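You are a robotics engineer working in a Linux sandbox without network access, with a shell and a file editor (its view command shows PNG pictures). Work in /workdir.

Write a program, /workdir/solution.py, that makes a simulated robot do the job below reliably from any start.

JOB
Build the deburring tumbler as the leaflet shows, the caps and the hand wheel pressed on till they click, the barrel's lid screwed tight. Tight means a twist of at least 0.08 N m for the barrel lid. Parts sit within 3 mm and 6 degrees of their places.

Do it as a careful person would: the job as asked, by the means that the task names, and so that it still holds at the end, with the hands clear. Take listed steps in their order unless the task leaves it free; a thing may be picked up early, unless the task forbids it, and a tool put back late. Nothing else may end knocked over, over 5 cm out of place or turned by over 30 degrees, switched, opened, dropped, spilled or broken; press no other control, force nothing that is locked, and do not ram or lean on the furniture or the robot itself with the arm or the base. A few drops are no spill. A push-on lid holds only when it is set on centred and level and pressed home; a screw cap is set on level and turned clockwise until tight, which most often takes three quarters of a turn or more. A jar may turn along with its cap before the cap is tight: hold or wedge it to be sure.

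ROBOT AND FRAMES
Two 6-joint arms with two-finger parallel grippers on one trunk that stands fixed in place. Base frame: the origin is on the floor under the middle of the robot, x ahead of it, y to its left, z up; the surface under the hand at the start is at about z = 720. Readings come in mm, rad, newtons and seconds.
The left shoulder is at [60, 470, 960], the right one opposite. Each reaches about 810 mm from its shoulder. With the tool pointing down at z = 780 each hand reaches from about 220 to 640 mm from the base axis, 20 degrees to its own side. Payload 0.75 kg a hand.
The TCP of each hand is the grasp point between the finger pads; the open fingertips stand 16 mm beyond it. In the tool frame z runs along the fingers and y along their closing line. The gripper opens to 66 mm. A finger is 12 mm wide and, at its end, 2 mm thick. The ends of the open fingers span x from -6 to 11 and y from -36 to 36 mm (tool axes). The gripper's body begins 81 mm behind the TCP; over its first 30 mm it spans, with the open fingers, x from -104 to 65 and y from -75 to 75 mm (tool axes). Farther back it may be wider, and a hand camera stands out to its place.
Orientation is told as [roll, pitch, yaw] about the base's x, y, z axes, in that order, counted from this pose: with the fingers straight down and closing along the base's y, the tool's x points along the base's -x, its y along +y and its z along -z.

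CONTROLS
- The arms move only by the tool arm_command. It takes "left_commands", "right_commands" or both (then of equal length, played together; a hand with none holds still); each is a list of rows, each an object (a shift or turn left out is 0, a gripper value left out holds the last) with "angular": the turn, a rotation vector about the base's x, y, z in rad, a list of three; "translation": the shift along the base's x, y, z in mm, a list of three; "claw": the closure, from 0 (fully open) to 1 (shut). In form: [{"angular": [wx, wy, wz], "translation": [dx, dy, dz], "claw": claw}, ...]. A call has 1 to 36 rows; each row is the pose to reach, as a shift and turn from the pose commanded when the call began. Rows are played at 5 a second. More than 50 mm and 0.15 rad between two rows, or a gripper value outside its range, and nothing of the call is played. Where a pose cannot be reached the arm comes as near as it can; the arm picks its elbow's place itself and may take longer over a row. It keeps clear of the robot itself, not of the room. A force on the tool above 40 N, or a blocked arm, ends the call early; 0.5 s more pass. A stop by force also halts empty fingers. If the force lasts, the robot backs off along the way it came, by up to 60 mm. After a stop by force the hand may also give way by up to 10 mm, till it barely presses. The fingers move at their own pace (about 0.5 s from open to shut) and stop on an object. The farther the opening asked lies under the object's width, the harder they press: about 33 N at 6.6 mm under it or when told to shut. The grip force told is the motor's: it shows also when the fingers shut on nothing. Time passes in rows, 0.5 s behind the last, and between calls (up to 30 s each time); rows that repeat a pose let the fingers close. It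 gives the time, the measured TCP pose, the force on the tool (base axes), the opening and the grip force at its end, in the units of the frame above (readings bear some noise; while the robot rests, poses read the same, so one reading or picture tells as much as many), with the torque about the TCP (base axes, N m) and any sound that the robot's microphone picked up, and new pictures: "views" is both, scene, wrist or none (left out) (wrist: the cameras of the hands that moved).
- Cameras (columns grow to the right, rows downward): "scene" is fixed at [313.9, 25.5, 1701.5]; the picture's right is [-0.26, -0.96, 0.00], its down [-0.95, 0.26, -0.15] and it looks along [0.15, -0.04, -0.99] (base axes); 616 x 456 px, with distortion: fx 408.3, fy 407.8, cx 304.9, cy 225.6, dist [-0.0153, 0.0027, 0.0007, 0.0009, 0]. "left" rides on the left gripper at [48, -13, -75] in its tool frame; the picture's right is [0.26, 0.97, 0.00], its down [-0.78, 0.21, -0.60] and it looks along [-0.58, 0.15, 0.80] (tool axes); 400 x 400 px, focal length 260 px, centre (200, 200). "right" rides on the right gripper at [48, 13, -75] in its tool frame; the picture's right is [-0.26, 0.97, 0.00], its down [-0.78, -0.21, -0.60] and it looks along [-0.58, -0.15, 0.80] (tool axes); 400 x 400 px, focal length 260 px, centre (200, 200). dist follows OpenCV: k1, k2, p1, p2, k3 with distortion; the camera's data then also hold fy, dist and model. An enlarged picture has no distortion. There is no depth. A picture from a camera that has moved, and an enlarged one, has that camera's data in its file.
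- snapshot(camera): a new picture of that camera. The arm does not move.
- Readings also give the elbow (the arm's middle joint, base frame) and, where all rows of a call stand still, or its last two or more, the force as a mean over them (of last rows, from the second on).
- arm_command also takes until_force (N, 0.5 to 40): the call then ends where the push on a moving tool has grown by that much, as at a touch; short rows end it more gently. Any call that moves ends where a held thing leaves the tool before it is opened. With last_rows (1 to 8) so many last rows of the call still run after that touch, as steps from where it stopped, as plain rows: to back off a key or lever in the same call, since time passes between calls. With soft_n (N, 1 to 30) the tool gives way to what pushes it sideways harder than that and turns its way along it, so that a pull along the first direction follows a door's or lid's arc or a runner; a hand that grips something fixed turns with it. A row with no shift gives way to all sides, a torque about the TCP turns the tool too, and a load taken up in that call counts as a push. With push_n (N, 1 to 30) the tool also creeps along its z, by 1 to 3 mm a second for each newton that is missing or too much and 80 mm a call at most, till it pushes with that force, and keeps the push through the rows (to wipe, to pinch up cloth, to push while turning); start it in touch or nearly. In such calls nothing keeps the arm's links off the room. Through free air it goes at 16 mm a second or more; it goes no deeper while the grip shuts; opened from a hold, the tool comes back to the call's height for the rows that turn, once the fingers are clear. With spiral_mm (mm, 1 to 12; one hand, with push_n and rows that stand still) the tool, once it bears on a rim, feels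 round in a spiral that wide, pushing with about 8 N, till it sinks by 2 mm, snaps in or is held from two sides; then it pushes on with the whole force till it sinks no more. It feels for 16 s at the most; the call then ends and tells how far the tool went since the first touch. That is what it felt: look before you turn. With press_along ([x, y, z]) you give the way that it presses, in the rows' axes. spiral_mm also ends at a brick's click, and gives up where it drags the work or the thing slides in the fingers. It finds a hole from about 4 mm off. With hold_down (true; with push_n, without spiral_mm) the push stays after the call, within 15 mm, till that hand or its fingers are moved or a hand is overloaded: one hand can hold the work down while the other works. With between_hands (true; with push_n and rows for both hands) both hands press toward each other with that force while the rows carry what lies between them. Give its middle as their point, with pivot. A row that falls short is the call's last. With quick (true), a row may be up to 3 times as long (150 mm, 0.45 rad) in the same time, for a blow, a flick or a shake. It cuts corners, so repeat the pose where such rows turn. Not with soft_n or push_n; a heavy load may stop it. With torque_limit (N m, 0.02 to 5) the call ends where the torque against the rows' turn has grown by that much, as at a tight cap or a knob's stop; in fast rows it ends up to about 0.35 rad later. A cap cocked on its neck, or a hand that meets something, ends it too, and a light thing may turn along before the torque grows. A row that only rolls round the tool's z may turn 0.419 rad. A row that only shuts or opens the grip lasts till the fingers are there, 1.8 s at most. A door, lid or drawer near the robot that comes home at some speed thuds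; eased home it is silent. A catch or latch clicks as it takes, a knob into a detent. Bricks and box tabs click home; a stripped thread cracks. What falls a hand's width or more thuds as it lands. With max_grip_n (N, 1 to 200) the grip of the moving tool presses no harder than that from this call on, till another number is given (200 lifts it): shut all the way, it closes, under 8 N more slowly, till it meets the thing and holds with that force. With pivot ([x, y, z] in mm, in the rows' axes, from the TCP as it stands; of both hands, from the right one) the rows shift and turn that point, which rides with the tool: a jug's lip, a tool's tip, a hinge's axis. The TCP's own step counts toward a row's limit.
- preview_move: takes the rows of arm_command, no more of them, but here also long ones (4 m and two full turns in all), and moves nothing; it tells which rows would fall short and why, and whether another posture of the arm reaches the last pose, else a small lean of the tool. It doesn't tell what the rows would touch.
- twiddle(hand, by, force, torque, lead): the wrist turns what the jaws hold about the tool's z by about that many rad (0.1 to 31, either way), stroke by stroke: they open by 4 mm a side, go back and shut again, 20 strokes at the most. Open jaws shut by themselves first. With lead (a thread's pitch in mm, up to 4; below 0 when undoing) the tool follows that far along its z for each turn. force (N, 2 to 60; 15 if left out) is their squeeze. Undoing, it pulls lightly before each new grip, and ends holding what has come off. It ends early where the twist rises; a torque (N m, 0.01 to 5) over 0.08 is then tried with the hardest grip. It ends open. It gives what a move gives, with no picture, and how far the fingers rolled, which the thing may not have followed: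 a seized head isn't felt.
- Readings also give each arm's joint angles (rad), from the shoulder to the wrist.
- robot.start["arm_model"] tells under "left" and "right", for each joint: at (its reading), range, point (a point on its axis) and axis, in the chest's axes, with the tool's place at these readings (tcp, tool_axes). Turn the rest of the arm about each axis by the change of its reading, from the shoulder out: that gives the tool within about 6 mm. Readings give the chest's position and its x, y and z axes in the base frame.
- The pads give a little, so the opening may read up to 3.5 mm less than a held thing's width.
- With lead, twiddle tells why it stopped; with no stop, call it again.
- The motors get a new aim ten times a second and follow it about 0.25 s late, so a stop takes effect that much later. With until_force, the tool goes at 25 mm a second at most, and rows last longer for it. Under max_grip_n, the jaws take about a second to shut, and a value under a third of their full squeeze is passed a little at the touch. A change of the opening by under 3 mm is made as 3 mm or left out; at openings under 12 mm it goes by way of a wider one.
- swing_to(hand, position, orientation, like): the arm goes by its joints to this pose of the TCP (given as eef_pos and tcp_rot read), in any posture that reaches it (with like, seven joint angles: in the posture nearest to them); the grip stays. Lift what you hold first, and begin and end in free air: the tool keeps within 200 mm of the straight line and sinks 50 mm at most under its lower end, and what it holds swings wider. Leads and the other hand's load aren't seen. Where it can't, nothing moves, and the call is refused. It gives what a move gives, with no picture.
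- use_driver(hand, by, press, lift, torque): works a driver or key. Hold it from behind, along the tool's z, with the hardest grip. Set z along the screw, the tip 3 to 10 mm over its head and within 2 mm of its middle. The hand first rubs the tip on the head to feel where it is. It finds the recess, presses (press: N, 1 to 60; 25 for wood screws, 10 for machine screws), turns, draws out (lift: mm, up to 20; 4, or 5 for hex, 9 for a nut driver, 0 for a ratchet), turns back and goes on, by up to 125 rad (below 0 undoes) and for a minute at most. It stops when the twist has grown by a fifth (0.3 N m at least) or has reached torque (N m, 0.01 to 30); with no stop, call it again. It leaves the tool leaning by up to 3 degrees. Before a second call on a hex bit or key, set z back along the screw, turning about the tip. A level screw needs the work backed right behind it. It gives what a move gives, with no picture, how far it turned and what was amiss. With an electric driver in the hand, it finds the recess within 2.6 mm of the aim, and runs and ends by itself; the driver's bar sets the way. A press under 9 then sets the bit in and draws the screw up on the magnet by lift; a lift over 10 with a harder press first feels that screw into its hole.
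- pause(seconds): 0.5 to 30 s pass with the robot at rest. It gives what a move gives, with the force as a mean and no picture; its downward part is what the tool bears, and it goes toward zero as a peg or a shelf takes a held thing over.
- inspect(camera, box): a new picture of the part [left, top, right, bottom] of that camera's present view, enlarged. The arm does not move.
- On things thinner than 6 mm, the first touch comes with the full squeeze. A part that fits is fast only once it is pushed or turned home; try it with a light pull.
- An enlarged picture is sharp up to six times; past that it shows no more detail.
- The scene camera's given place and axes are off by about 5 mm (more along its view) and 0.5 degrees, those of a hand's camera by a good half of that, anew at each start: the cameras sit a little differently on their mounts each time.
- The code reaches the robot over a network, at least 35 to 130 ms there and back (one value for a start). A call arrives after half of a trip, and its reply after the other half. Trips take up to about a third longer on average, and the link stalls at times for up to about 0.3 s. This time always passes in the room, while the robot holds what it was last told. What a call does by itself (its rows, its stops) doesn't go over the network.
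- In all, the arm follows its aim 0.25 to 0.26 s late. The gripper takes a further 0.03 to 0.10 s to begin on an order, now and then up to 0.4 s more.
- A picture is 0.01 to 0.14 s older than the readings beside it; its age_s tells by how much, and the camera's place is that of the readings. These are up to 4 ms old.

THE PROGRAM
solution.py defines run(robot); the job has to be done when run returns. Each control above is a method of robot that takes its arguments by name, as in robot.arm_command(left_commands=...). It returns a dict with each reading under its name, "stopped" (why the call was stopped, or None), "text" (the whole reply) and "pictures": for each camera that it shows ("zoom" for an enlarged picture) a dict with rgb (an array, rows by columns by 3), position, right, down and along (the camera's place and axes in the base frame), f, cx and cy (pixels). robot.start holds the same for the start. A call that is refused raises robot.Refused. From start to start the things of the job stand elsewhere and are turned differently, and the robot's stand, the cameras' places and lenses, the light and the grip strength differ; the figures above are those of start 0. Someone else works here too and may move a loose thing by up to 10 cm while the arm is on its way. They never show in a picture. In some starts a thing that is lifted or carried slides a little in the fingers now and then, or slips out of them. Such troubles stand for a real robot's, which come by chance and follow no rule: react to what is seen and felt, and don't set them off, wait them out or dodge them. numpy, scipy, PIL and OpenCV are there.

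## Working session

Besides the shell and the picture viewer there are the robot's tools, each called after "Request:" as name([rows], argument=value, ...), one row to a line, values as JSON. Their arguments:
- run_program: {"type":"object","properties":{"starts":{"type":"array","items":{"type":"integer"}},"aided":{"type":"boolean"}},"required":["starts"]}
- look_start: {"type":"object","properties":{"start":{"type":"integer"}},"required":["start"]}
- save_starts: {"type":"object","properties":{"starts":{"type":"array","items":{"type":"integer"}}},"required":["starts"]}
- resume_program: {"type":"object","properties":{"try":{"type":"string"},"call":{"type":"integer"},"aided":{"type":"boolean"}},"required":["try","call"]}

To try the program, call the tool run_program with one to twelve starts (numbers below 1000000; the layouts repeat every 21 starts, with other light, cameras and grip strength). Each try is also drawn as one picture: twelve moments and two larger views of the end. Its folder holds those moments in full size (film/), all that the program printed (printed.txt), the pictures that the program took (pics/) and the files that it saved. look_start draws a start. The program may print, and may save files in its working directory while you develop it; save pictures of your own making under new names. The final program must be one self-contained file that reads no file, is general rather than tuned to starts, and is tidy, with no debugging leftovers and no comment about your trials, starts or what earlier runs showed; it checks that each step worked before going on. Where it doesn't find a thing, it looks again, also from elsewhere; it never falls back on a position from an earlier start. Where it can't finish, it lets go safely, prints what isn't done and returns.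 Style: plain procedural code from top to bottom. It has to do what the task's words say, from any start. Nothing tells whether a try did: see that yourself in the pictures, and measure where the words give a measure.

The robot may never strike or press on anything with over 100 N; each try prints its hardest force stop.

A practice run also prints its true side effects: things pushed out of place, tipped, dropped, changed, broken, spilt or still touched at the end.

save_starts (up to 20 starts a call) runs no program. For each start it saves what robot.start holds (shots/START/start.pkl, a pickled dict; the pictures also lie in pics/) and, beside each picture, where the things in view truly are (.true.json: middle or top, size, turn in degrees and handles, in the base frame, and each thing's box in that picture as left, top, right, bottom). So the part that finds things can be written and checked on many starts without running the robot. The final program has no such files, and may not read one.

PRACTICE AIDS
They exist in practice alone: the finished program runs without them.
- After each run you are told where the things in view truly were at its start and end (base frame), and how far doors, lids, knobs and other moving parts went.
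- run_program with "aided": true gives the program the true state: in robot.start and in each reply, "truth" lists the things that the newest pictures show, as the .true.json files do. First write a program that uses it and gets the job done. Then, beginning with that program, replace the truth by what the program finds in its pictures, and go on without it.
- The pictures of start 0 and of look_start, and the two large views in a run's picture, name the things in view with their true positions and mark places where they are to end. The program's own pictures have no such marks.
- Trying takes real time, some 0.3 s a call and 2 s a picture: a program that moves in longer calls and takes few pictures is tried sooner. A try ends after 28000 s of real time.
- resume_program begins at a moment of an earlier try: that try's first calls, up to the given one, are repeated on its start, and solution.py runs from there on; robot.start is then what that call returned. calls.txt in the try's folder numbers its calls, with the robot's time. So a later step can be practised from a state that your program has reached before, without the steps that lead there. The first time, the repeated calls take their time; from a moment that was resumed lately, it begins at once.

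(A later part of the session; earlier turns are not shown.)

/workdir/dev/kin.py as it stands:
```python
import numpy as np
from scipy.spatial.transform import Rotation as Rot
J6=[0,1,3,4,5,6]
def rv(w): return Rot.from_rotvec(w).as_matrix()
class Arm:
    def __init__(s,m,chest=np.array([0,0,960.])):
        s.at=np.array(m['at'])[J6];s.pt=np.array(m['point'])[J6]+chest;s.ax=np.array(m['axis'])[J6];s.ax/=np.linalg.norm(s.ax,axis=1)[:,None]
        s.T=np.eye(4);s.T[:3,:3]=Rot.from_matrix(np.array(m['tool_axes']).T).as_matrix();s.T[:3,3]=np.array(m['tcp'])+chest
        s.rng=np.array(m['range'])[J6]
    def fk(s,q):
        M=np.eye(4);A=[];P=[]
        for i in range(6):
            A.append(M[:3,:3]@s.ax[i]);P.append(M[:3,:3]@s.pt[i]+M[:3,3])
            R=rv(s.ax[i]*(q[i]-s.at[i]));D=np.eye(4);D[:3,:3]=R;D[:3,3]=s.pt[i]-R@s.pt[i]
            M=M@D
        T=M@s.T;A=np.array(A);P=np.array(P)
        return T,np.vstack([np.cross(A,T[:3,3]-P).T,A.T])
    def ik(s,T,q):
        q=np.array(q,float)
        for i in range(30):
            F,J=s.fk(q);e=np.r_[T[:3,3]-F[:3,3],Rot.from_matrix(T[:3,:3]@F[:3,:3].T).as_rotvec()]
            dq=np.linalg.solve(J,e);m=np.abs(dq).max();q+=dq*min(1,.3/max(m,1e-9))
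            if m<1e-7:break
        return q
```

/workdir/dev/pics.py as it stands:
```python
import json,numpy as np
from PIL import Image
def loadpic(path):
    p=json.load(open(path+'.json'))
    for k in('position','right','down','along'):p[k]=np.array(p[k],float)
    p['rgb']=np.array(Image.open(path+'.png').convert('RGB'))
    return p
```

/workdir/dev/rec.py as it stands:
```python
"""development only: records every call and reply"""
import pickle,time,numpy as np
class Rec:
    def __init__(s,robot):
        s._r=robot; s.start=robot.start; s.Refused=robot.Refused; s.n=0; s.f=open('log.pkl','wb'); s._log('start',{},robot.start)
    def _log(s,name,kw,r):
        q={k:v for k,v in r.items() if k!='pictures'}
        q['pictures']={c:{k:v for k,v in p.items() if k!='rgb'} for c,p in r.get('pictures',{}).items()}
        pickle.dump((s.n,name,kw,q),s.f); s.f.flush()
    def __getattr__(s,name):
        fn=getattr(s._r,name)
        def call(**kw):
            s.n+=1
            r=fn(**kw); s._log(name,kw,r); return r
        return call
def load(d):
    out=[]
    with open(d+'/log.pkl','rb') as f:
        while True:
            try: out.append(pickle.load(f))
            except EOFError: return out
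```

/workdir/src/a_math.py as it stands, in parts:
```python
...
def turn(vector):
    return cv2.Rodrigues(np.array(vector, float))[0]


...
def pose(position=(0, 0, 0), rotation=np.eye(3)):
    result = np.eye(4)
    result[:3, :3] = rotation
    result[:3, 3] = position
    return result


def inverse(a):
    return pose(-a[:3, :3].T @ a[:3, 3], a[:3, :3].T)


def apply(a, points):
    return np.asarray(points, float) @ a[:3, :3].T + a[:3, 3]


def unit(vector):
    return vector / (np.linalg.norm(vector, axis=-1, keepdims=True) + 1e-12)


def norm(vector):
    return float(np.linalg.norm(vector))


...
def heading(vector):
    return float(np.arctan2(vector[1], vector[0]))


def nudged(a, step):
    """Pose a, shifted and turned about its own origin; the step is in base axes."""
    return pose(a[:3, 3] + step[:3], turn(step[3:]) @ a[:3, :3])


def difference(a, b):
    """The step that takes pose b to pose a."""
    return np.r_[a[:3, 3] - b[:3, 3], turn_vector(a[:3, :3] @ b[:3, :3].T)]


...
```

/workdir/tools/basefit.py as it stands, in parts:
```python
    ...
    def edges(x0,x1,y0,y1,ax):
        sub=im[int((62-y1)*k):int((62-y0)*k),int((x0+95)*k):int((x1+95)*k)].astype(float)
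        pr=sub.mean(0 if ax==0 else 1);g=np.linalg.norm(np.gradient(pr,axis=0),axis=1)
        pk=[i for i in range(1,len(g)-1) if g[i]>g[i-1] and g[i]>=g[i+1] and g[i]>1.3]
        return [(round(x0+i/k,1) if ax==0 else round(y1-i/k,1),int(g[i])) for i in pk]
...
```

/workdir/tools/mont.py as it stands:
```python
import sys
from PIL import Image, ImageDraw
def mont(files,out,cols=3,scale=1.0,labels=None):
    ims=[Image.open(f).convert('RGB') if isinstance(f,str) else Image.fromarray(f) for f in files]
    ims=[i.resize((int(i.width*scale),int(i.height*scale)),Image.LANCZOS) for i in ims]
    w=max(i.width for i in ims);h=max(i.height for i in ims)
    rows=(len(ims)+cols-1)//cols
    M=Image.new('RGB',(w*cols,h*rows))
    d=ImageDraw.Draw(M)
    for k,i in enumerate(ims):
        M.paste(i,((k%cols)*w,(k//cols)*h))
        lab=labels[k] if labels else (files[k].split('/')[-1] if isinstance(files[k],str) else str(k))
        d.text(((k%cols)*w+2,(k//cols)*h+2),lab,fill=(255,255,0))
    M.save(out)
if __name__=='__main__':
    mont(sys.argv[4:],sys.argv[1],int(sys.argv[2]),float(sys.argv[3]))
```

View /workdir/v/a.png

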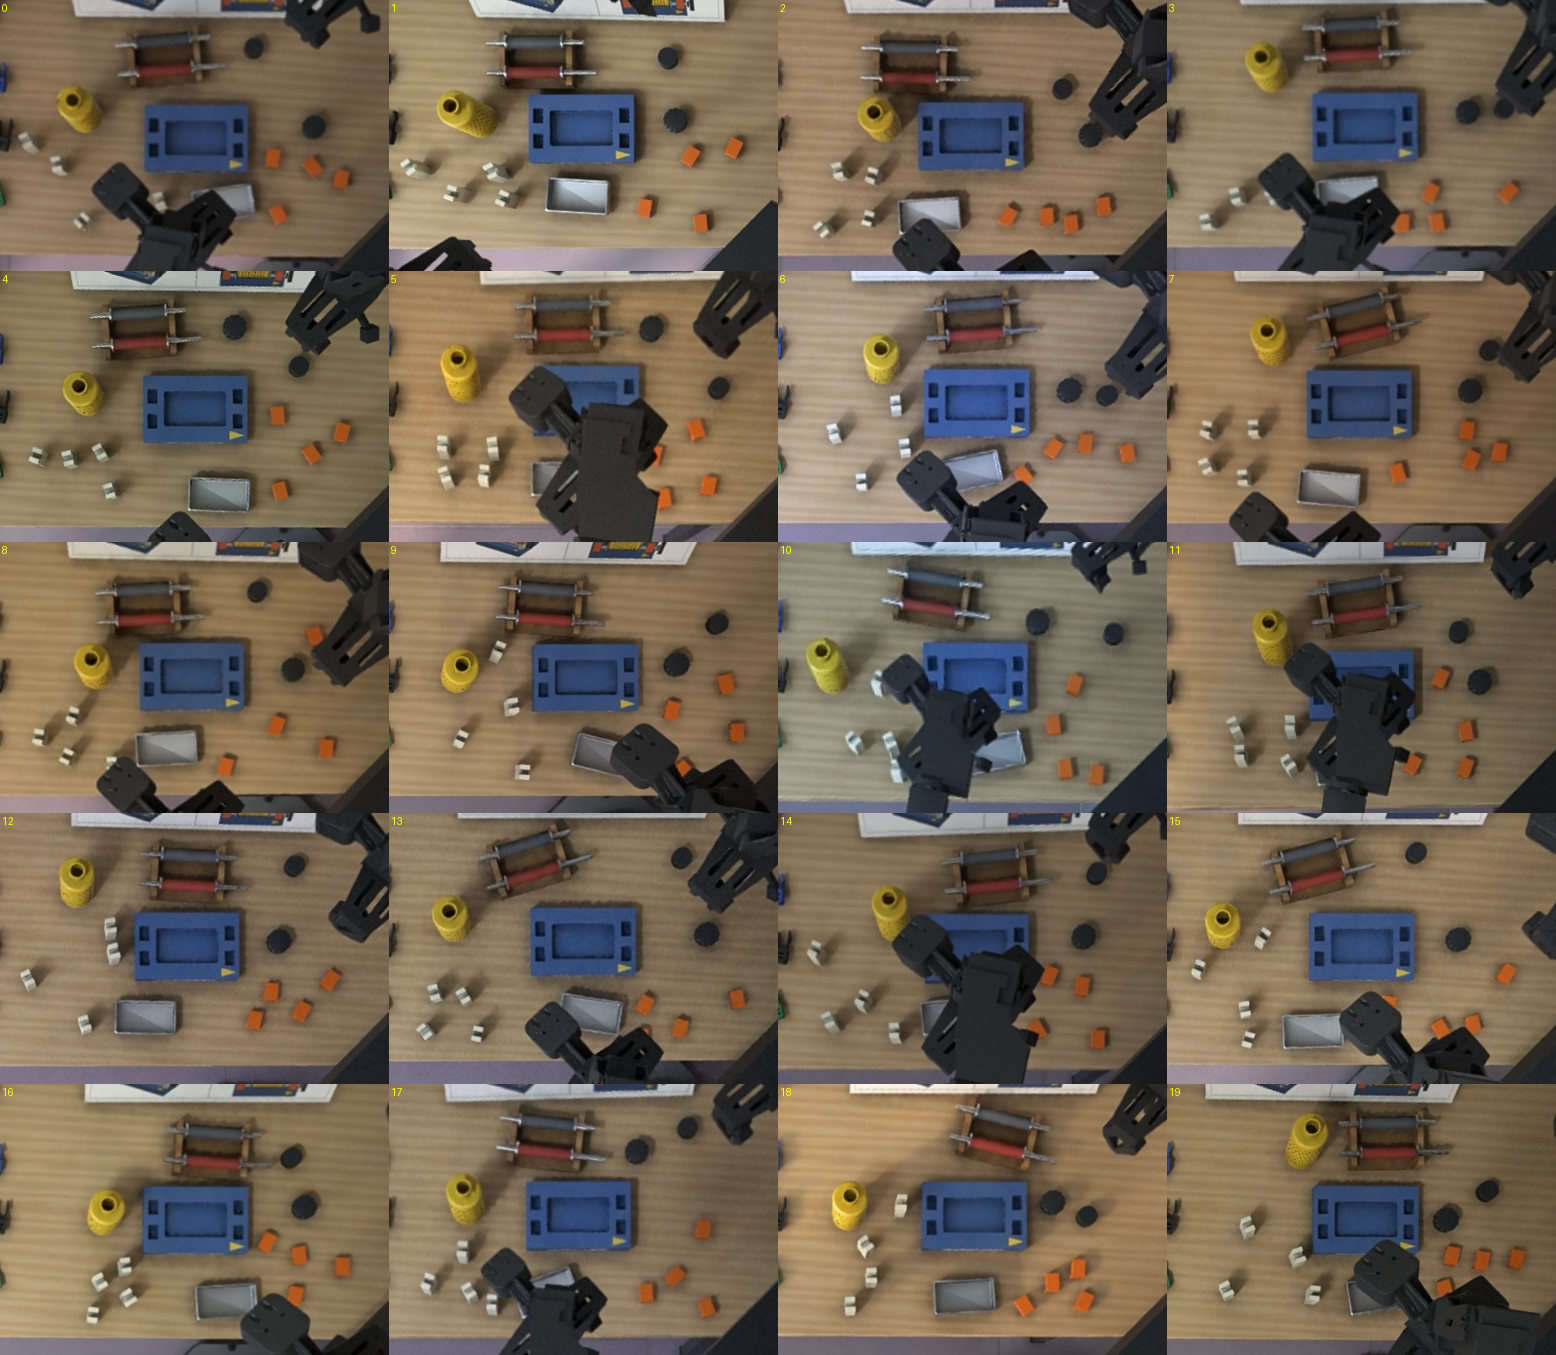

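View /workdir/v/b.png

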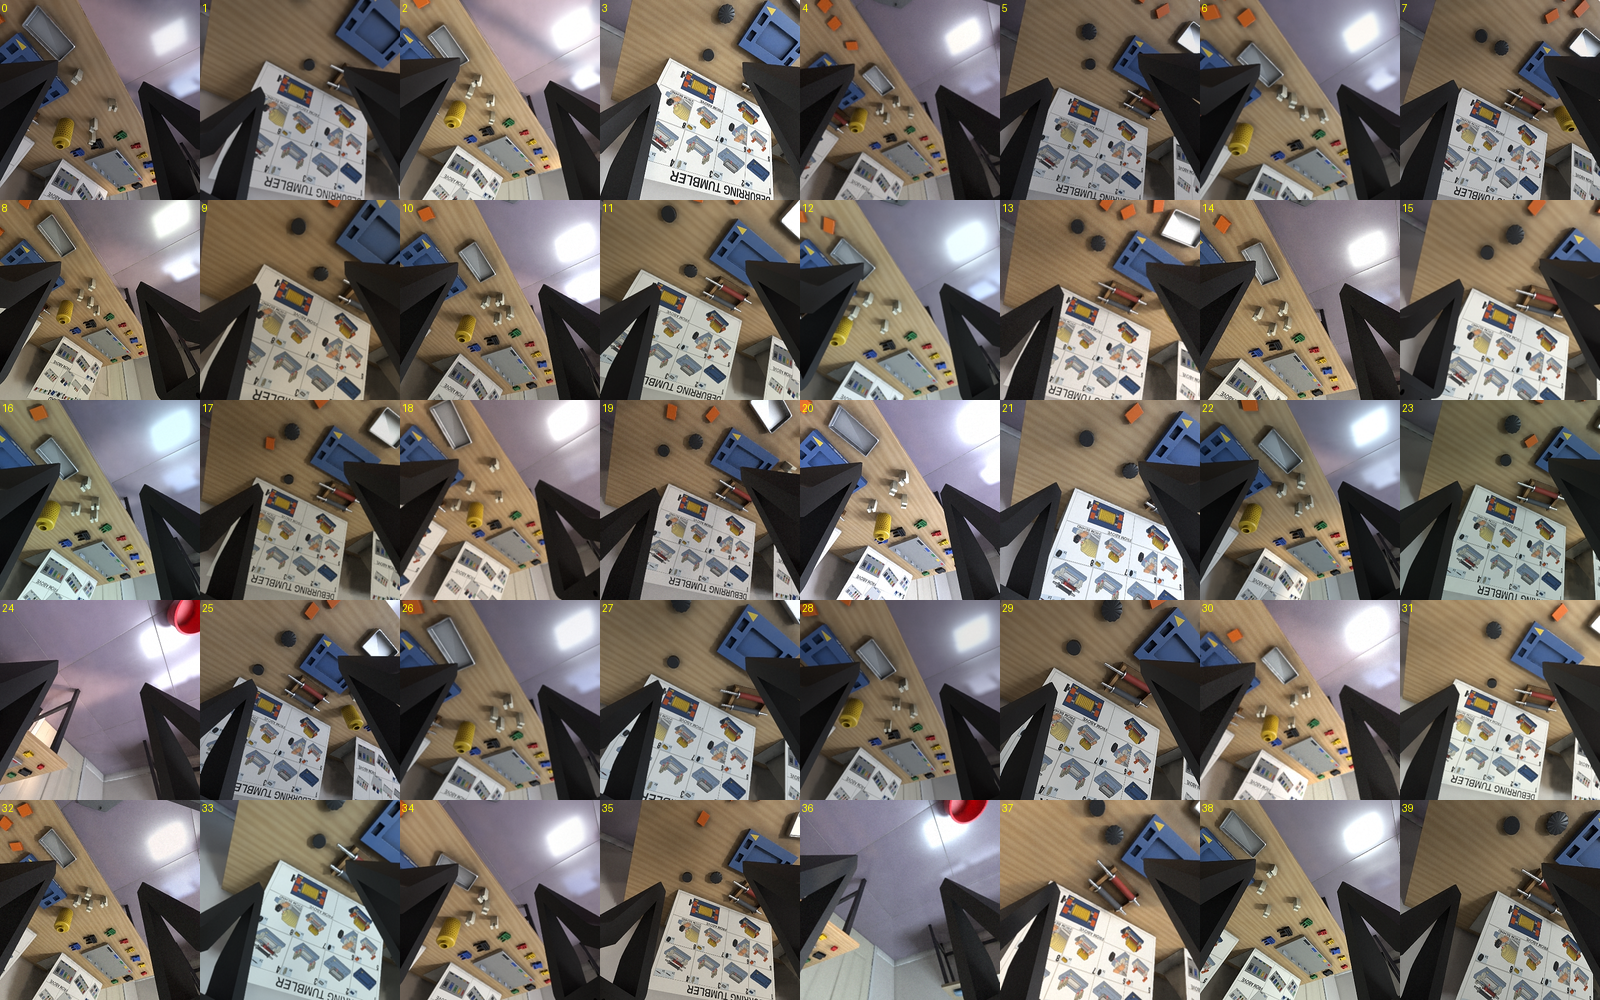

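```bash
cd /workdir; cat > src/c_vision.py <<'E'
# ---------------------------------------------------------------- pictures

WOOD = np.array([1.26, 1.0, 0.69])
BLURS = (1.0, 2.0, 4.0)


def make_view(picture, camera, place=None):
    """A picture with the pose of its camera; the colour cast is taken out."""
    image = picture["rgb"].astype(np.float32)
    focal, centre = float(picture["f"]), np.array([picture["cx"], picture["cy"]], float)
    if picture.get("dist") is not None:
        lens = np.array([[focal, 0, centre[0]], [0, picture.get("fy", focal), centre[1]], [0, 0, 1]])
        plain = np.array([[focal, 0, centre[0]], [0, focal, centre[1]], [0, 0, 1]])
        image = cv2.undistort(image, lens, np.array(picture["dist"], float), None, plain)
    if place is None:
        axes = np.c_[picture["right"], picture["down"], picture["along"]]
        place = pose(picture["position"], Rotation.from_matrix(axes).as_matrix())
    return SimpleNamespace(image=image * S.balance[camera], focal=focal, centre=centre, place=place,
                           camera=camera, maps={})


def project(view, points):
    local = apply(inverse(view.place), points)
    return local[..., :2] / np.maximum(local[..., 2:], 1.0) * view.focal + view.centre


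def rays(view, pixels):
    pixels = np.asarray(pixels, float)
    local = np.concatenate([(pixels - view.centre) / view.focal, np.ones(pixels.shape[:-1] + (1,))], -1)
    return local @ view.place[:3, :3].T


def on_level(view, pixels, height):
    along = rays(view, pixels)
    return view.place[:3, 3] + along * (height - view.place[2, 3]) / along[..., 2:]


def in_frame(view, pixels, margin=4):
    size = np.array(view.image.shape[1::-1])
    return np.all((pixels > margin) & (pixels < size - 1 - margin), axis=-1)


def lookup(image, pixels):
    grid = pixels.reshape(pixels.shape[0], -1, 2).astype(np.float32)
    values = cv2.remap(image, grid, None, cv2.INTER_LINEAR, borderMode=cv2.BORDER_CONSTANT)
    return values.reshape(pixels.shape[:-1] + image.shape[2:])


def ramp(value, low, high):
    return np.clip((value - low) / (high - low), 0, 1)


def likeness(view, tint):
    """How much each pixel has the colour of a part, from 0 to 1."""
    if tint not in view.maps:
        r, g, b = cv2.split(cv2.GaussianBlur(view.image, (0, 0), 1.0) + 4)
        if tint == "blue":
            result = ramp((b - r) / (b + r), 0.04, 0.16)
        elif tint == "orange":
            result = ramp((r - g) / (r + g), 0.17, 0.26) * ramp((r - b) / (r + b), 0.25, 0.38)
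        elif tint == "red":
            result = ramp((r - g) / (r + g), 0.16, 0.26) * ramp((g - b) / (g + b), 0.2, 0.1)
        elif tint == "yellow":
            result = ramp((g - b) / (g + b), 0.3, 0.42) * ramp((r - g) / (r + g), 0.19, 0.14)
        elif tint == "black":
            result = ramp(np.maximum(r, g) / np.percentile(r, 80), 0.62, 0.42) * ramp(abs(b - r) / (b + r), 0.32, 0.22)
        elif tint == "pale":
            result = ramp((r - b) / (r + b), 0.22, 0.13) * ramp((b - r) / (b + r), 0.2, 0.1) \
                * ramp(g / np.percentile(g, 70), 0.35, 0.6)
        else:
            result = np.ones_like(r)
        view.maps[tint] = result.astype(np.float32)
    return view.maps[tint]


def edge_map(view, blur):
    """Strength and direction of the edges at one scale, as a vector of twice the edge's angle."""
    if blur not in view.maps:
        smooth = cv2.GaussianBlur(view.image, (0, 0), blur)
        level = cv2.GaussianBlur(view.image.mean(2), (0, 0), 3 + blur) + 25
        gx = cv2.Sobel(smooth, cv2.CV_32F, 1, 0) / level[..., None] * (blur + 0.6) / 8
        gy = cv2.Sobel(smooth, cv2.CV_32F, 0, 1) / level[..., None] * (blur + 0.6) / 8
        xx, xy, yy = (gx * gx).sum(2), (gx * gy).sum(2), (gy * gy).sum(2)
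        total = xx + yy
        scale = 1 / (np.sqrt(total) + 1e-6) / (np.sqrt(total) + 0.12)
        view.maps[blur] = np.dstack([(xx - yy) * scale, 2 * xy * scale]).astype(np.float32)
    return view.maps[blur]


# ---------------------------------------------------------------- matching a shape to a picture

def hidden(eye, points, blockers):
    """Which points lie behind one of the (shape, pose) pairs."""
    result = np.zeros(len(points), bool)
    for shape, place in blockers:
        back = inverse(place)
        start, ends = apply(back, eye), apply(back, points)
        for planes in shape.solids:
            a = planes[:, :3] @ start + planes[:, 3]
            b = ends @ planes[:, :3].T + planes[:, 3]
            cut = a / np.where(abs(a - b) < 1e-9, 1e-9, a - b)
            enter = np.where((a > 0) & (b <= 0), cut, 0).max(1)
            leave = np.where((a <= 0) & (b > 0), cut, 1).min(1)
            result |= (enter < leave) & ~((a > 0) & (b > 0)).any(1)
    return result


def visible_edges(view, shape, place, blockers, margin=4):
    """Points on the edges in sight: position, tangent, way into the part (base axes) and weight."""
    eye = apply(inverse(place), view.place[:3, 3])
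    rows = [shape.edges]
    for radius, low, high, weight in shape.tubes:
        spread = np.arccos(min(1.0, radius / max(np.hypot(eye[0], eye[1]), 1e-6)))
        for side in (-1, 1):
            angle = heading(eye) + side * spread
            out = np.array([np.cos(angle), np.sin(angle), 0])
            rows.append(line(out * radius + low * Z, out * radius + high * Z, unit(eye), out, weight))
    rows = np.vstack(rows)
    to_eye = unit(eye - rows[:, :3])
    first, second = (rows[:, 6:9] * to_eye).sum(1), (rows[:, 9:12] * to_eye).sum(1)
    inward = -np.where((first < second)[:, None], rows[:, 6:9], rows[:, 9:12])
    weight = rows[:, 12] * np.where(np.minimum(first, second) > 0.05, shape.crease, 1.0)
    weight = weight * np.linalg.norm(np.cross(rows[:, 3:6], to_eye), axis=1)
    points = apply(place, rows[:, :3])
    keep = (np.maximum(first, second) > 0.08) & (weight > 0.05) & in_frame(view, project(view, points), margin)
    keep &= (points - view.place[:3, 3]) @ view.place[:3, 2] > 20
    keep[keep] = ~hidden(view.place[:3, 3], points[keep], [(shape, place)] + list(blockers))
    rotation = place[:3, :3].T
    return points[keep], rows[keep, 3:6] @ rotation, inward[keep] @ rotation, weight[keep]


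def edge_geometry(view, points, tangents, inward, pivot):
    """Pixels, outward normals, pixels per mm, and how the pixels move with a step about the pivot."""
    local = apply(inverse(view.place), points)
    scale = view.focal / local[:, 2]
    axes = view.place[:3, :3].T
    slope = (axes[None, :2] - (local[:, :2] / local[:, 2:])[:, :, None] * axes[2]) * scale[:, None, None]
    normals = unit(np.einsum("nij,nj->ni", slope, tangents))[:, ::-1] * [1, -1]
    normals *= np.where(np.einsum("ni,nij,nj->n", normals, slope, inward) > 0, -1, 1)[:, None]
    motion = np.concatenate([slope, np.cross((points - pivot)[:, None], slope)], axis=2)
    return local[:, :2] * scale[:, None] + view.centre, normals, scale, motion


def search(view, shape, place, covariance, blockers):
    """The likeliest step of the shape, from many trial steps drawn from its uncertainty."""
    points, tangents, inward, weight = visible_edges(view, shape, place, blockers, margin=-10)
    if len(points) < 8:
        return np.zeros(6)
    some = slice(None, None, len(points) // 140 + 1)
    pixels, normals, _, motion = edge_geometry(view, points[some], tangents[some], inward[some], place[:3, 3])
    weight = weight[some] / weight[some].sum()
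    values, vectors = np.linalg.eigh(covariance)
    root = vectors * np.sqrt(np.maximum(values, 0))
    _, spread, ways = np.linalg.svd(np.einsum("ni,nij->nj", normals, motion) @ root * np.sqrt(weight)[:, None],
                                    full_matrices=False)
    if spread[0] < 0.7:
        return np.zeros(6)
    root = root @ ways.T
    motion = (motion @ root).reshape(-1, 6).T
    doubled = np.c_[normals[:, 0] ** 2 - normals[:, 1] ** 2, 2 * normals[:, 0] * normals[:, 1]]
    random = np.random.default_rng(0)
    trials = random.normal(size=(int(np.clip(60 * spread[0] ** 1.5, 300, 4000)), 6)) * 1.25
    trials[0] = 0
    levels = [blur for blur in BLURS[::-1] if blur < max(spread[0] / 1.5, 1.5)]
    for blur, jitter in [(b, j) for b in levels for j in (1.2, 0.6)] + [(BLURS[0], 0)]:
        moved = pixels + (trials @ motion).reshape(len(trials), -1, 2)
        fit = np.maximum((lookup(edge_map(view, blur), moved) * doubled).sum(2), 0)
        if shape.tint:
            fit = (fit + 0.15) * (0.35 + 0.65 * lookup(likeness(view, shape.tint), moved - normals * (1.5 + blur)))
        score = fit @ weight - 0.006 * (trials ** 2).sum(1)
        best = trials[np.argsort(-score)[:25]]
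        reach = np.minimum(jitter * blur / np.maximum(spread, 1e-6), 0.6)
        trials = np.vstack([best, np.repeat(best, 24, axis=0) + random.normal(size=(600, 6)) * reach * 0.7])
    return root @ best[0]


def match(view, shape, place, covariance, blockers=()):
    """Fits a shape's edges.  Gives the step from place, the evidence as a matrix, and the share of edges found."""
    step = search(view, shape, place, covariance, blockers)
    prior = np.linalg.inv(covariance)
    smooth = cv2.GaussianBlur(view.image, (0, 0), 0.7)
    evidence, share, length = np.zeros((6, 6)), 0.0, 0.0
    for window in (2.0, 1.5, 1.2, 1.0):
        now = nudged(place, step)
        points, tangents, inward, weight = visible_edges(view, shape, now, blockers)
        if len(points) < 8:
            return np.zeros(6), np.zeros((6, 6)), 0.0, 0.0
        pixels, normals, scale, motion = edge_geometry(view, points, tangents, inward, now[:3, 3])
        motion = np.einsum("ni,nij->nj", normals, motion)
        offsets = np.arange(-8, 8.1, 0.5)
        across = pixels[:, None] + normals[:, None] * offsets[:, None]
        sideways = (normals[:, ::-1] * [1, -1])[:, None]
        profile = sum(lookup(smooth, across + sideways * k) for k in (-2, -1, 0, 1, 2)) / 5
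        slope = np.linalg.norm(profile[:, 2:] - profile[:, :-2], axis=2)
        slope *= in_frame(view, across, 1)[:, 2:] & in_frame(view, across, 1)[:, :-2]
        slope /= profile[:, 12:21].mean((1, 2))[:, None] + 25
        slope = np.maximum(slope - np.percentile(slope, 30, axis=1)[:, None], 0)
        offsets = offsets[1:-1]
        width = window * np.hypot(0.9, 0.22 * scale)[:, None]
        peak = (slope * np.exp(-0.5 * (offsets / width) ** 2)).argmax(1)
        found = offsets[peak]
        for _ in range(3):
            near = slope ** 2 * np.exp(-0.5 * ((offsets - found[:, None]) / 1.3) ** 2) + 1e-12
            found = (near * offsets).sum(1) / near.sum(1)
        strength = slope[np.arange(len(peak)), peak]
        sure = strength ** 2 / (strength ** 2 + 0.025 ** 2)
        noise = np.hypot(0.35, 0.13 * scale)
        change = np.zeros(6)
        for _ in range(4):
            miss = (found - motion @ change) / noise
            trust = weight * sure / (1 + (miss / (1.2 * window)) ** 2) ** 2 / noise ** 2 * STEP / 12
            evidence = motion.T @ (motion * trust[:, None])
            change = np.linalg.solve(evidence + prior, motion.T @ (trust * found) - prior @ step)
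        step = difference(nudged(now, change), place)
        share = float((weight * sure * (abs(miss) < 2.5)).sum() / weight.sum())
        length = float(weight.sum() * STEP)
    return step, evidence, share, length

E
cat > src/b_shapes.py <<'E'
# ---------------------------------------------------------------- shapes
# A shape has points on its edges (position, tangent, the normals of both faces, weight), round
# walls about its z axis, and convex solids that hide what lies behind them.

STEP = 1.5


def line(a, b, first, second, weight=1.0, trim=0.8):
    a, b = np.array(a, float), np.array(b, float)
    length = norm(b - a)
    along = np.linspace(trim, length - trim, max(2, int((length - 2 * trim) / STEP) + 1))
    rest = np.r_[unit(b - a), first, second, weight]
    return np.c_[a + along[:, None] * unit(b - a), np.tile(rest, (len(along), 1))]


def rectangle(centre, half_x, half_y, face, outward=1, weight=1.0, trim=0.8):
    corners = np.array(centre) + np.array([[-1, -1, 0], [1, -1, 0], [1, 1, 0], [-1, 1, 0]]) * [half_x, half_y, 0]
    return np.vstack([line(corners[i], corners[(i + 1) % 4], face, outward * side, weight, trim)
                      for i, side in enumerate((-Y, X, Y, -X))])


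def uprights(half_x, half_y, low, high, weight=1.0):
    return np.vstack([line([a * half_x, b * half_y, low], [a * half_x, b * half_y, high], a * X, b * Y, weight)
                      for a in (-1, 1) for b in (-1, 1)])


def circle(radius, height, first, second, weight=1.0):
    """The faces' normals are given as (outward, upward)."""
    angles = np.linspace(0, 2 * np.pi, int(2 * np.pi * radius / STEP), endpoint=False)
    out = np.c_[np.cos(angles), np.sin(angles), 0 * angles]
    return np.c_[out * radius + height * Z, np.cross(Z, out), unit(out * first[0] + Z * first[1]),
                 unit(out * second[0] + Z * second[1]), weight + 0 * angles]


def corners(low, high):
    return np.array([[x, y, z] for x in (low[0], high[0]) for y in (low[1], high[1]) for z in (low[2], high[2])], float)


def drum(radius, low, high):
    angles = np.arange(16) * np.pi / 8
    return np.array([[radius * np.cos(a), radius * np.sin(a), z] for a in angles for z in (low, high)])


def make_shape(edges, bodies, tubes=(), tint=None, crease=0.7, margin=-0.3):
    solids = [np.unique(np.round(ConvexHull(body).equations, 6), axis=0) - [0, 0, 0, margin] for body in bodies]
    return SimpleNamespace(edges=np.vstack(edges) if edges else np.zeros((0, 13)), solids=solids, bodies=bodies,
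                           tubes=tubes, tint=tint, crease=crease)


SOCKETS = [(-72.0, 21.0), (-72.0, -21.0), (72.0, 21.0), (72.0, -21.0)]
BASE = make_shape(
    [rectangle([0, 0, 20], 87.9, 55.9, Z), rectangle([0, 0, 0], 88, 56, -Z, weight=0.3), uprights(87.9, 55.9, 0, 20),
     rectangle([0, 0, 20], 52.7, 29.7, Z, -1, trim=4)]
    + [rectangle([x, y, 20], 8.55, 12.55, Z, -1, trim=1.5) for x, y in SOCKETS],
    [corners([-88, -56, 0], [88, 56, 20])], tint="blue")

E
cat > dev/load.py <<'E'
import glob,sys,pickle,json
sys.path[:0]=['/workdir/dev','/workdir/tools']
for _f in sorted(glob.glob('/workdir/src/*.py')): exec(compile(open(_f).read(),_f,'exec'))
from pics import loadpic
from mont import mont
from PIL import Image
import rec
np.set_printoptions(linewidth=200,suppress=True,precision=2)
S.balance={k:np.ones(3,np.float32) for k in('left','right','scene')}
BT=pose([491,-110,720],turn([0,0,-135*DEG]))
def overlay(view,items,blockers=(),k=2,gam=.8,col=(255,0,255),crop=None):
    im=cv2.resize((255*(np.clip(view.image,0,255)/255)**gam).astype(np.uint8),None,fx=k,fy=k,interpolation=cv2.INTER_CUBIC)
    A=[]
    for sh,pl in items:
        P=visible_edges(view,sh,pl,list(blockers))[0]
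        for u in project(view,P):
            cv2.circle(im,tuple(np.round(((u+.5)*k-.5)*16).astype(int)),8,col,-1,cv2.LINE_AA,4);A.append(u*k)
    if crop and A:
        A=np.array(A);lo=np.maximum(A.min(0)-crop,0).astype(int);hi=(A.max(0)+crop).astype(int);im=im[lo[1]:hi[1],lo[0]:hi[0]]
    return im
def runpics(d):
    L=rec.load(d);fs=sorted(glob.glob(d+'/pics/*.png'));groups={}
    for f in fs: groups.setdefault(f.split('/')[-1].split('_')[0],[]).append(f[:-4])
    groups=[groups[k] for k in sorted(groups,key=int)]
    i=0;state={}
    for n,name,kw,r in L:
        state=dict(state,**{k:v for k,v in r.items() if k!='pictures'})
        if r['pictures']:
            for c in r['pictures']:
                f=[f for f in groups[i] if f.endswith(c)][0]
                yield n,(kw['camera'] if c=='zoom' else c),c=='zoom',f,state
            i+=1
E
cat > tools/calib0.py <<'E'
exec(open('/workdir/dev/load.py').read())
from kin import Arm,J6
import time
R0=np.diag([-1.,1,-1])
out=[];ims=[]
for d in sys.argv[1:]:
    st=rec.load(d)[0][3];arms={h:Arm(st['arm_model'][h]) for h in HANDS};corr={}
    for n,cam,z,f,s in runpics(d):
        if cam=='scene' or n<10 or s[cam+'_grip_width']<60: continue
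        v=make_view(loadpic(f),cam)
        tool=pose(s[cam+'_eef_pos'],Rotation.from_euler('xyz',s[cam+'_tcp_rot']).as_matrix()@R0)
        mount=inverse(tool)@v.place
        if np.linalg.norm(tool[:3,3]-BT[:3,3])>330: continue
        w=cam not in corr
        if not w: v.place=v.place@corr[cam]
        fing=make_shape([],[np.array([[x,sg*y,z] for x,y,z in[(-7,32,17),(7,32,17),(-7,37,17),(7,37,17),(-25,32,-70),(25,32,-70),(-25,70,-50),(25,70,-50)]],float) for sg in(-1,1)])
        bl=[(fing,v.place@inverse(mount))]
        arm=v.place[:3,3]-BT[:3,3]
        A=np.eye(6);A[:3,3:]=np.cross(np.eye(3),-arm).T
        cov=A@np.diag(np.array([7]*3+[(3.5 if w else 1.2)*DEG]*3)**2)@A.T
        t=time.time()
        T=BT
        for k in range(2):
            step,ev,share,ln=match(v,BASE,BT,cov/(1+k*3),bl)
            v.place=BT@inverse(nudged(BT,step))@v.place
        told=make_view(loadpic(f),cam).place
        if share>.6: corr[cam]=inverse(told)@v.place
        true=v.place@inverse(mount)
        q0=np.array(s[cam+'_joint angles'])[J6];q=arms[cam].ik(tool,q0);qt=arms[cam].ik(true,q)
        e=difference(true,tool)
        print(n,cam,round(share,2),int(ln),'err',np.r_[e[:3],e[3:]/DEG],'q',q,'dq',(qt-q)/DEG,'sd',np.sqrt(np.diag(np.linalg.inv(ev+1e-9*np.eye(6))))[[2,3]]*[1,57])
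        out.append((d,cam,q,true,tool,mount,ev,share,s));ims.append(overlay(v,[(BASE,BT)],bl,k=1))
    print()
pickle.dump(out,open('calib.pkl','wb'))
mont(ims[:8]+ims[-4:],'v/a.png',4,1)
E
python3 tools/calib0.py runs/006_start4
```

```text
10 right 0.79 878 err [ 0.75  1.8  -4.69 -2.41 -0.68  2.57] q [ 0.63  0.36  1.88  0.12  0.71 -0.45] dq [ 1.05  1.2  -1.16 -3.16  0.82  0.5 ] sd [0.21 0.21]
11 right 0.72 830 err [ 4.14  3.18  2.   -1.87 -1.2   2.26] q [ 1.    0.49  1.72 -0.46  0.75  1.19] dq [ 0.39  0.77 -1.51 -1.65  1.35 -1.5 ] sd [0.38 0.14]
12 right 0.77 864 err [ 1.67  0.35 -4.52 -2.49 -0.84  2.38] q [ 0.63  0.34  1.82  0.09  0.87 -0.44] dq [ 1.01  1.15 -1.01 -3.1   0.66  0.4 ] sd [0.27 0.25]
13 right 0.88 929 err [ 2.62  1.09 -3.19 -2.14 -1.14  2.54] q [ 0.77  0.42  1.77 -0.08  0.73  0.2 ] dq [ 0.67  1.02 -1.02 -2.73  0.67 -0.35] sd [0.26 0.15]
14 right 0.82 902 err [ 3.54  0.47 -1.28 -2.43 -1.19  2.  ] q [ 0.87  0.37  1.75 -0.09  0.91  0.49] dq [ 0.73  1.09 -1.44 -2.81  1.46  0.05] sd [0.46 0.16]
15 right 0.88 896 err [ 0.52  0.83 -5.34 -2.24 -0.51  2.1 ] q [ 0.58  0.5   1.62  0.17  0.89 -0.74] dq [ 0.87  1.15 -1.13 -2.64  0.79  0.26] sd [0.22 0.24]
16 right 0.82 968 err [ 3.89 -0.28 -1.8  -2.8  -1.18  1.56] q [ 0.81  0.56  1.4  -0.    1.22  0.43] dq [ 0.8   1.41 -2.02 -2.95  1.86  0.27] sd [0.41 0.18]
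17 right 0.83 853 err [ 2.42  3.67 -1.24 -1.96 -1.17  2.56] q [ 0.87  0.44  1.86 -0.39  0.53  0.81] dq [ 0.61  0.94 -1.22 -2.13  0.95 -0.89] sd [0.27 0.11]
18 right 0.72 812 err [ 3.52  2.25  0.68 -1.7  -1.24  2.65] q [ 1.02  0.34  1.95 -0.44  0.61  1.06] dq [ 0.29  0.61 -0.96 -1.68  0.82 -1.64] sd [0.46 0.15]
19 right 0.83 886 err [ 3.58 -0.16 -2.98 -2.7  -1.58  1.78] q [ 0.85  0.6   1.42 -0.05  1.07  0.75] dq [ 0.84  1.26 -1.52 -3.25  1.3   0.36] sd [0.38 0.17]
20 right 0.9 910 err [ 1.89  0.58 -4.74 -2.71 -1.6   2.31] q [0.73 0.55 1.58 0.01 0.95 0.03] dq [ 1.16  1.13 -0.97 -3.68  0.52  0.81] sd [0.22 0.14]
21 right 0.91 907 err [ 1.87  0.52 -4.59 -2.69 -1.57  2.32] q [0.74 0.55 1.58 0.01 0.95 0.03] dq [ 1.14  1.11 -0.98 -3.63  0.55  0.75] sd [0.22 0.14]
22 right 0.91 903 err [ 1.86  0.46 -4.6  -2.64 -1.58  2.33] q [0.74 0.55 1.58 0.01 0.95 0.04] dq [ 1.12  1.09 -0.94 -3.6   0.52  0.7 ] sd [0.23 0.13]
23 right 0.92 899 err [ 1.95  0.11 -4.54 -2.59 -1.54  2.36] q [0.75 0.55 1.58 0.01 0.95 0.05] dq [ 1.05  1.06 -0.9  -3.51  0.52  0.56] sd [0.23 0.13]
24 right 0.91 895 err [ 2.2   0.34 -4.16 -2.55 -1.47  2.35] q [0.76 0.55 1.58 0.01 0.95 0.05] dq [ 1.01  1.1  -1.07 -3.4   0.68  0.45] sd [0.24 0.13]
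25 right 0.92 899 err [ 2.05  0.19 -4.45 -2.56 -1.49  2.34] q [0.75 0.55 1.58 0.01 0.95 0.05] dq [ 1.02  1.08 -0.97 -3.43  0.59  0.5 ] sd [0.23 0.13]
26 right 0.91 903 err [ 1.73  0.3  -4.41 -2.64 -1.64  2.35] q [0.75 0.55 1.58 0.01 0.95 0.04] dq [ 1.13  1.02 -0.85 -3.64  0.46  0.72] sd [0.23 0.13]
27 right 0.91 907 err [ 2.06  0.38 -4.55 -2.64 -1.46  2.29] q [0.74 0.55 1.58 0.01 0.95 0.03] dq [ 1.06  1.14 -1.05 -3.49  0.65  0.62] sd [0.23 0.14]
28 right 0.91 909 err [ 1.73  0.47 -4.62 -2.7  -1.6   2.3 ] q [0.74 0.55 1.58 0.01 0.95 0.03] dq [ 1.16  1.08 -0.92 -3.67  0.51  0.8 ] sd [0.22 0.14]
29 right 0.9 910 err [ 1.83  0.23 -4.59 -2.69 -1.61  2.29] q [0.73 0.55 1.58 0.01 0.96 0.03] dq [ 1.14  1.05 -0.87 -3.65  0.47  0.77] sd [0.23 0.14]
30 right 0.91 919 err [ 1.84  0.39 -4.76 -2.73 -1.65  2.28] q [0.73 0.54 1.57 0.01 0.97 0.03] dq [ 1.18  1.08 -0.88 -3.7   0.44  0.81] sd [0.23 0.15]
31 right 0.91 927 err [ 1.91  0.28 -4.67 -2.73 -1.55  2.2 ] q [0.73 0.53 1.57 0.01 0.99 0.03] dq [ 1.13  1.11 -0.94 -3.57  0.56  0.73] sd [0.24 0.15]
32 right 0.92 933 err [ 2.08  0.13 -4.39 -2.72 -1.55  2.15] q [0.73 0.52 1.56 0.01 1.   0.03] dq [ 1.1   1.08 -0.95 -3.55  0.58  0.71] sd [0.25 0.15]
33 right 0.91 937 err [ 1.97  0.52 -4.41 -2.74 -1.6   2.16] q [0.73 0.52 1.56 0.01 0.99 0.03] dq [ 1.16  1.09 -0.97 -3.62  0.56  0.79] sd [0.24 0.15]
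34 right 0.91 941 err [ 1.74  0.33 -4.49 -2.71 -1.63  2.16] q [0.73 0.52 1.56 0.01 0.98 0.03] dq [ 1.15  1.02 -0.83 -3.63  0.45  0.79] sd [0.24 0.15]
35 right 0.92 934 err [ 1.62  0.51 -4.28 -2.71 -1.57  2.19] q [0.73 0.52 1.57 0.01 0.96 0.03] dq [ 1.15  1.03 -0.91 -3.6   0.56  0.77] sd [0.24 0.15]
36 right 0.91 931 err [ 1.76  0.62 -4.4  -2.71 -1.62  2.22] q [0.73 0.53 1.58 0.01 0.95 0.03] dq [ 1.16  1.05 -0.92 -3.66  0.51  0.8 ] sd [0.23 0.15]
37 right 0.9 926 err [ 2.03  0.7  -4.52 -2.7  -1.6   2.23] q [0.73 0.54 1.57 0.01 0.95 0.03] dq [ 1.14  1.12 -1.01 -3.64  0.56  0.77] sd [0.23 0.14]
38 right 0.92 930 err [ 1.95  0.53 -4.42 -2.63 -1.52  2.24] q [0.73 0.54 1.56 0.01 0.96 0.03] dq [ 1.08  1.08 -0.98 -3.48  0.56  0.6 ] sd [0.22 0.14]
39 right 0.91 933 err [ 1.78  0.4  -4.44 -2.66 -1.5   2.2 ] q [0.73 0.56 1.54 0.01 0.97 0.03] dq [ 1.08  1.07 -0.97 -3.49  0.6   0.62] sd [0.22 0.15]
40 right 0.92 938 err [ 1.91  0.6  -4.38 -2.72 -1.59  2.15] q [0.73 0.57 1.52 0.01 0.98 0.03] dq [ 1.13  1.09 -1.03 -3.6   0.62  0.74] sd [0.22 0.14]
41 right 0.92 935 err [ 2.04  0.41 -4.45 -2.68 -1.57  2.17] q [0.73 0.57 1.52 0.01 0.98 0.03] dq [ 1.08  1.09 -1.01 -3.54  0.59  0.66] sd [0.22 0.14]
42 right 0.92 925 err [ 1.94  0.55 -4.24 -2.69 -1.52  2.23] q [0.73 0.56 1.54 0.01 0.97 0.03] dq [ 1.1   1.1  -1.07 -3.54  0.68  0.67] sd [0.22 0.14]
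43 right 0.92 917 err [ 1.82  0.67 -4.57 -2.77 -1.62  2.27] q [0.73 0.56 1.55 0.01 0.96 0.03] dq [ 1.19  1.12 -1.02 -3.72  0.6   0.84] sd [0.22 0.14]
44 right 0.91 908 err [ 1.77  0.25 -4.36 -2.66 -1.5   2.3 ] q [0.73 0.56 1.58 0.01 0.95 0.03] dq [ 1.1   1.06 -0.95 -3.54  0.6   0.68] sd [0.22 0.14]
50 left 0.74 881 err [ -6.53 -10.68   7.79   1.03  -5.06  -3.47] q [ 1.07  0.58  1.3  -0.07  1.06  0.29] dq [ 2.85 -0.22 -0.59 -5.46 -0.49  1.08] sd [0.44 0.19]
51 left 0.77 864 err [-12.98 -14.08   9.02   0.46  -4.45  -4.66] q [ 1.15  0.6   1.47 -0.31  0.7   0.69] dq [ 2.92 -0.31 -0.29 -5.44 -0.48  1.1 ] sd [0.33 0.14]
52 left 0.75 660 err [-4.39 -7.18  5.21  1.63 -4.81 -4.05] q [ 0.89  0.53  1.48  0.1   0.91 -0.33] dq [ 2.5  -0.74  0.35 -5.45 -1.31  0.72] sd [0.71 0.23]
53 left 0.84 868 err [-4.36 -7.81  5.58  1.81 -5.   -3.2 ] q [ 0.91  0.71  1.11  0.06  1.09 -0.25] dq [ 2.46 -0.59  0.19 -5.4  -1.14  0.6 ] sd [0.33 0.23]
54 left 0.74 894 err [ -7.09 -11.17   7.42   0.89  -5.08  -3.82] q [ 1.08  0.59  1.34 -0.1   0.98  0.32] dq [ 2.84 -0.27 -0.35 -5.58 -0.75  1.11] sd [0.4  0.17]
55 left 0.77 844 err [-15.5  -14.57   8.1    0.46  -4.32  -5.06] q [ 1.13  0.58  1.59 -0.37  0.55  0.68] dq [ 3.08 -0.44  0.13 -6.26 -0.65  2.01] sd [0.27 0.14]
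56 left 0.79 699 err [-14.05 -13.27   8.11   0.33  -4.35  -5.07] q [ 1.13  0.51  1.66 -0.31  0.58  0.61] dq [ 3.02 -0.53  0.2  -6.02 -0.82  1.73] sd [0.34 0.17]
```

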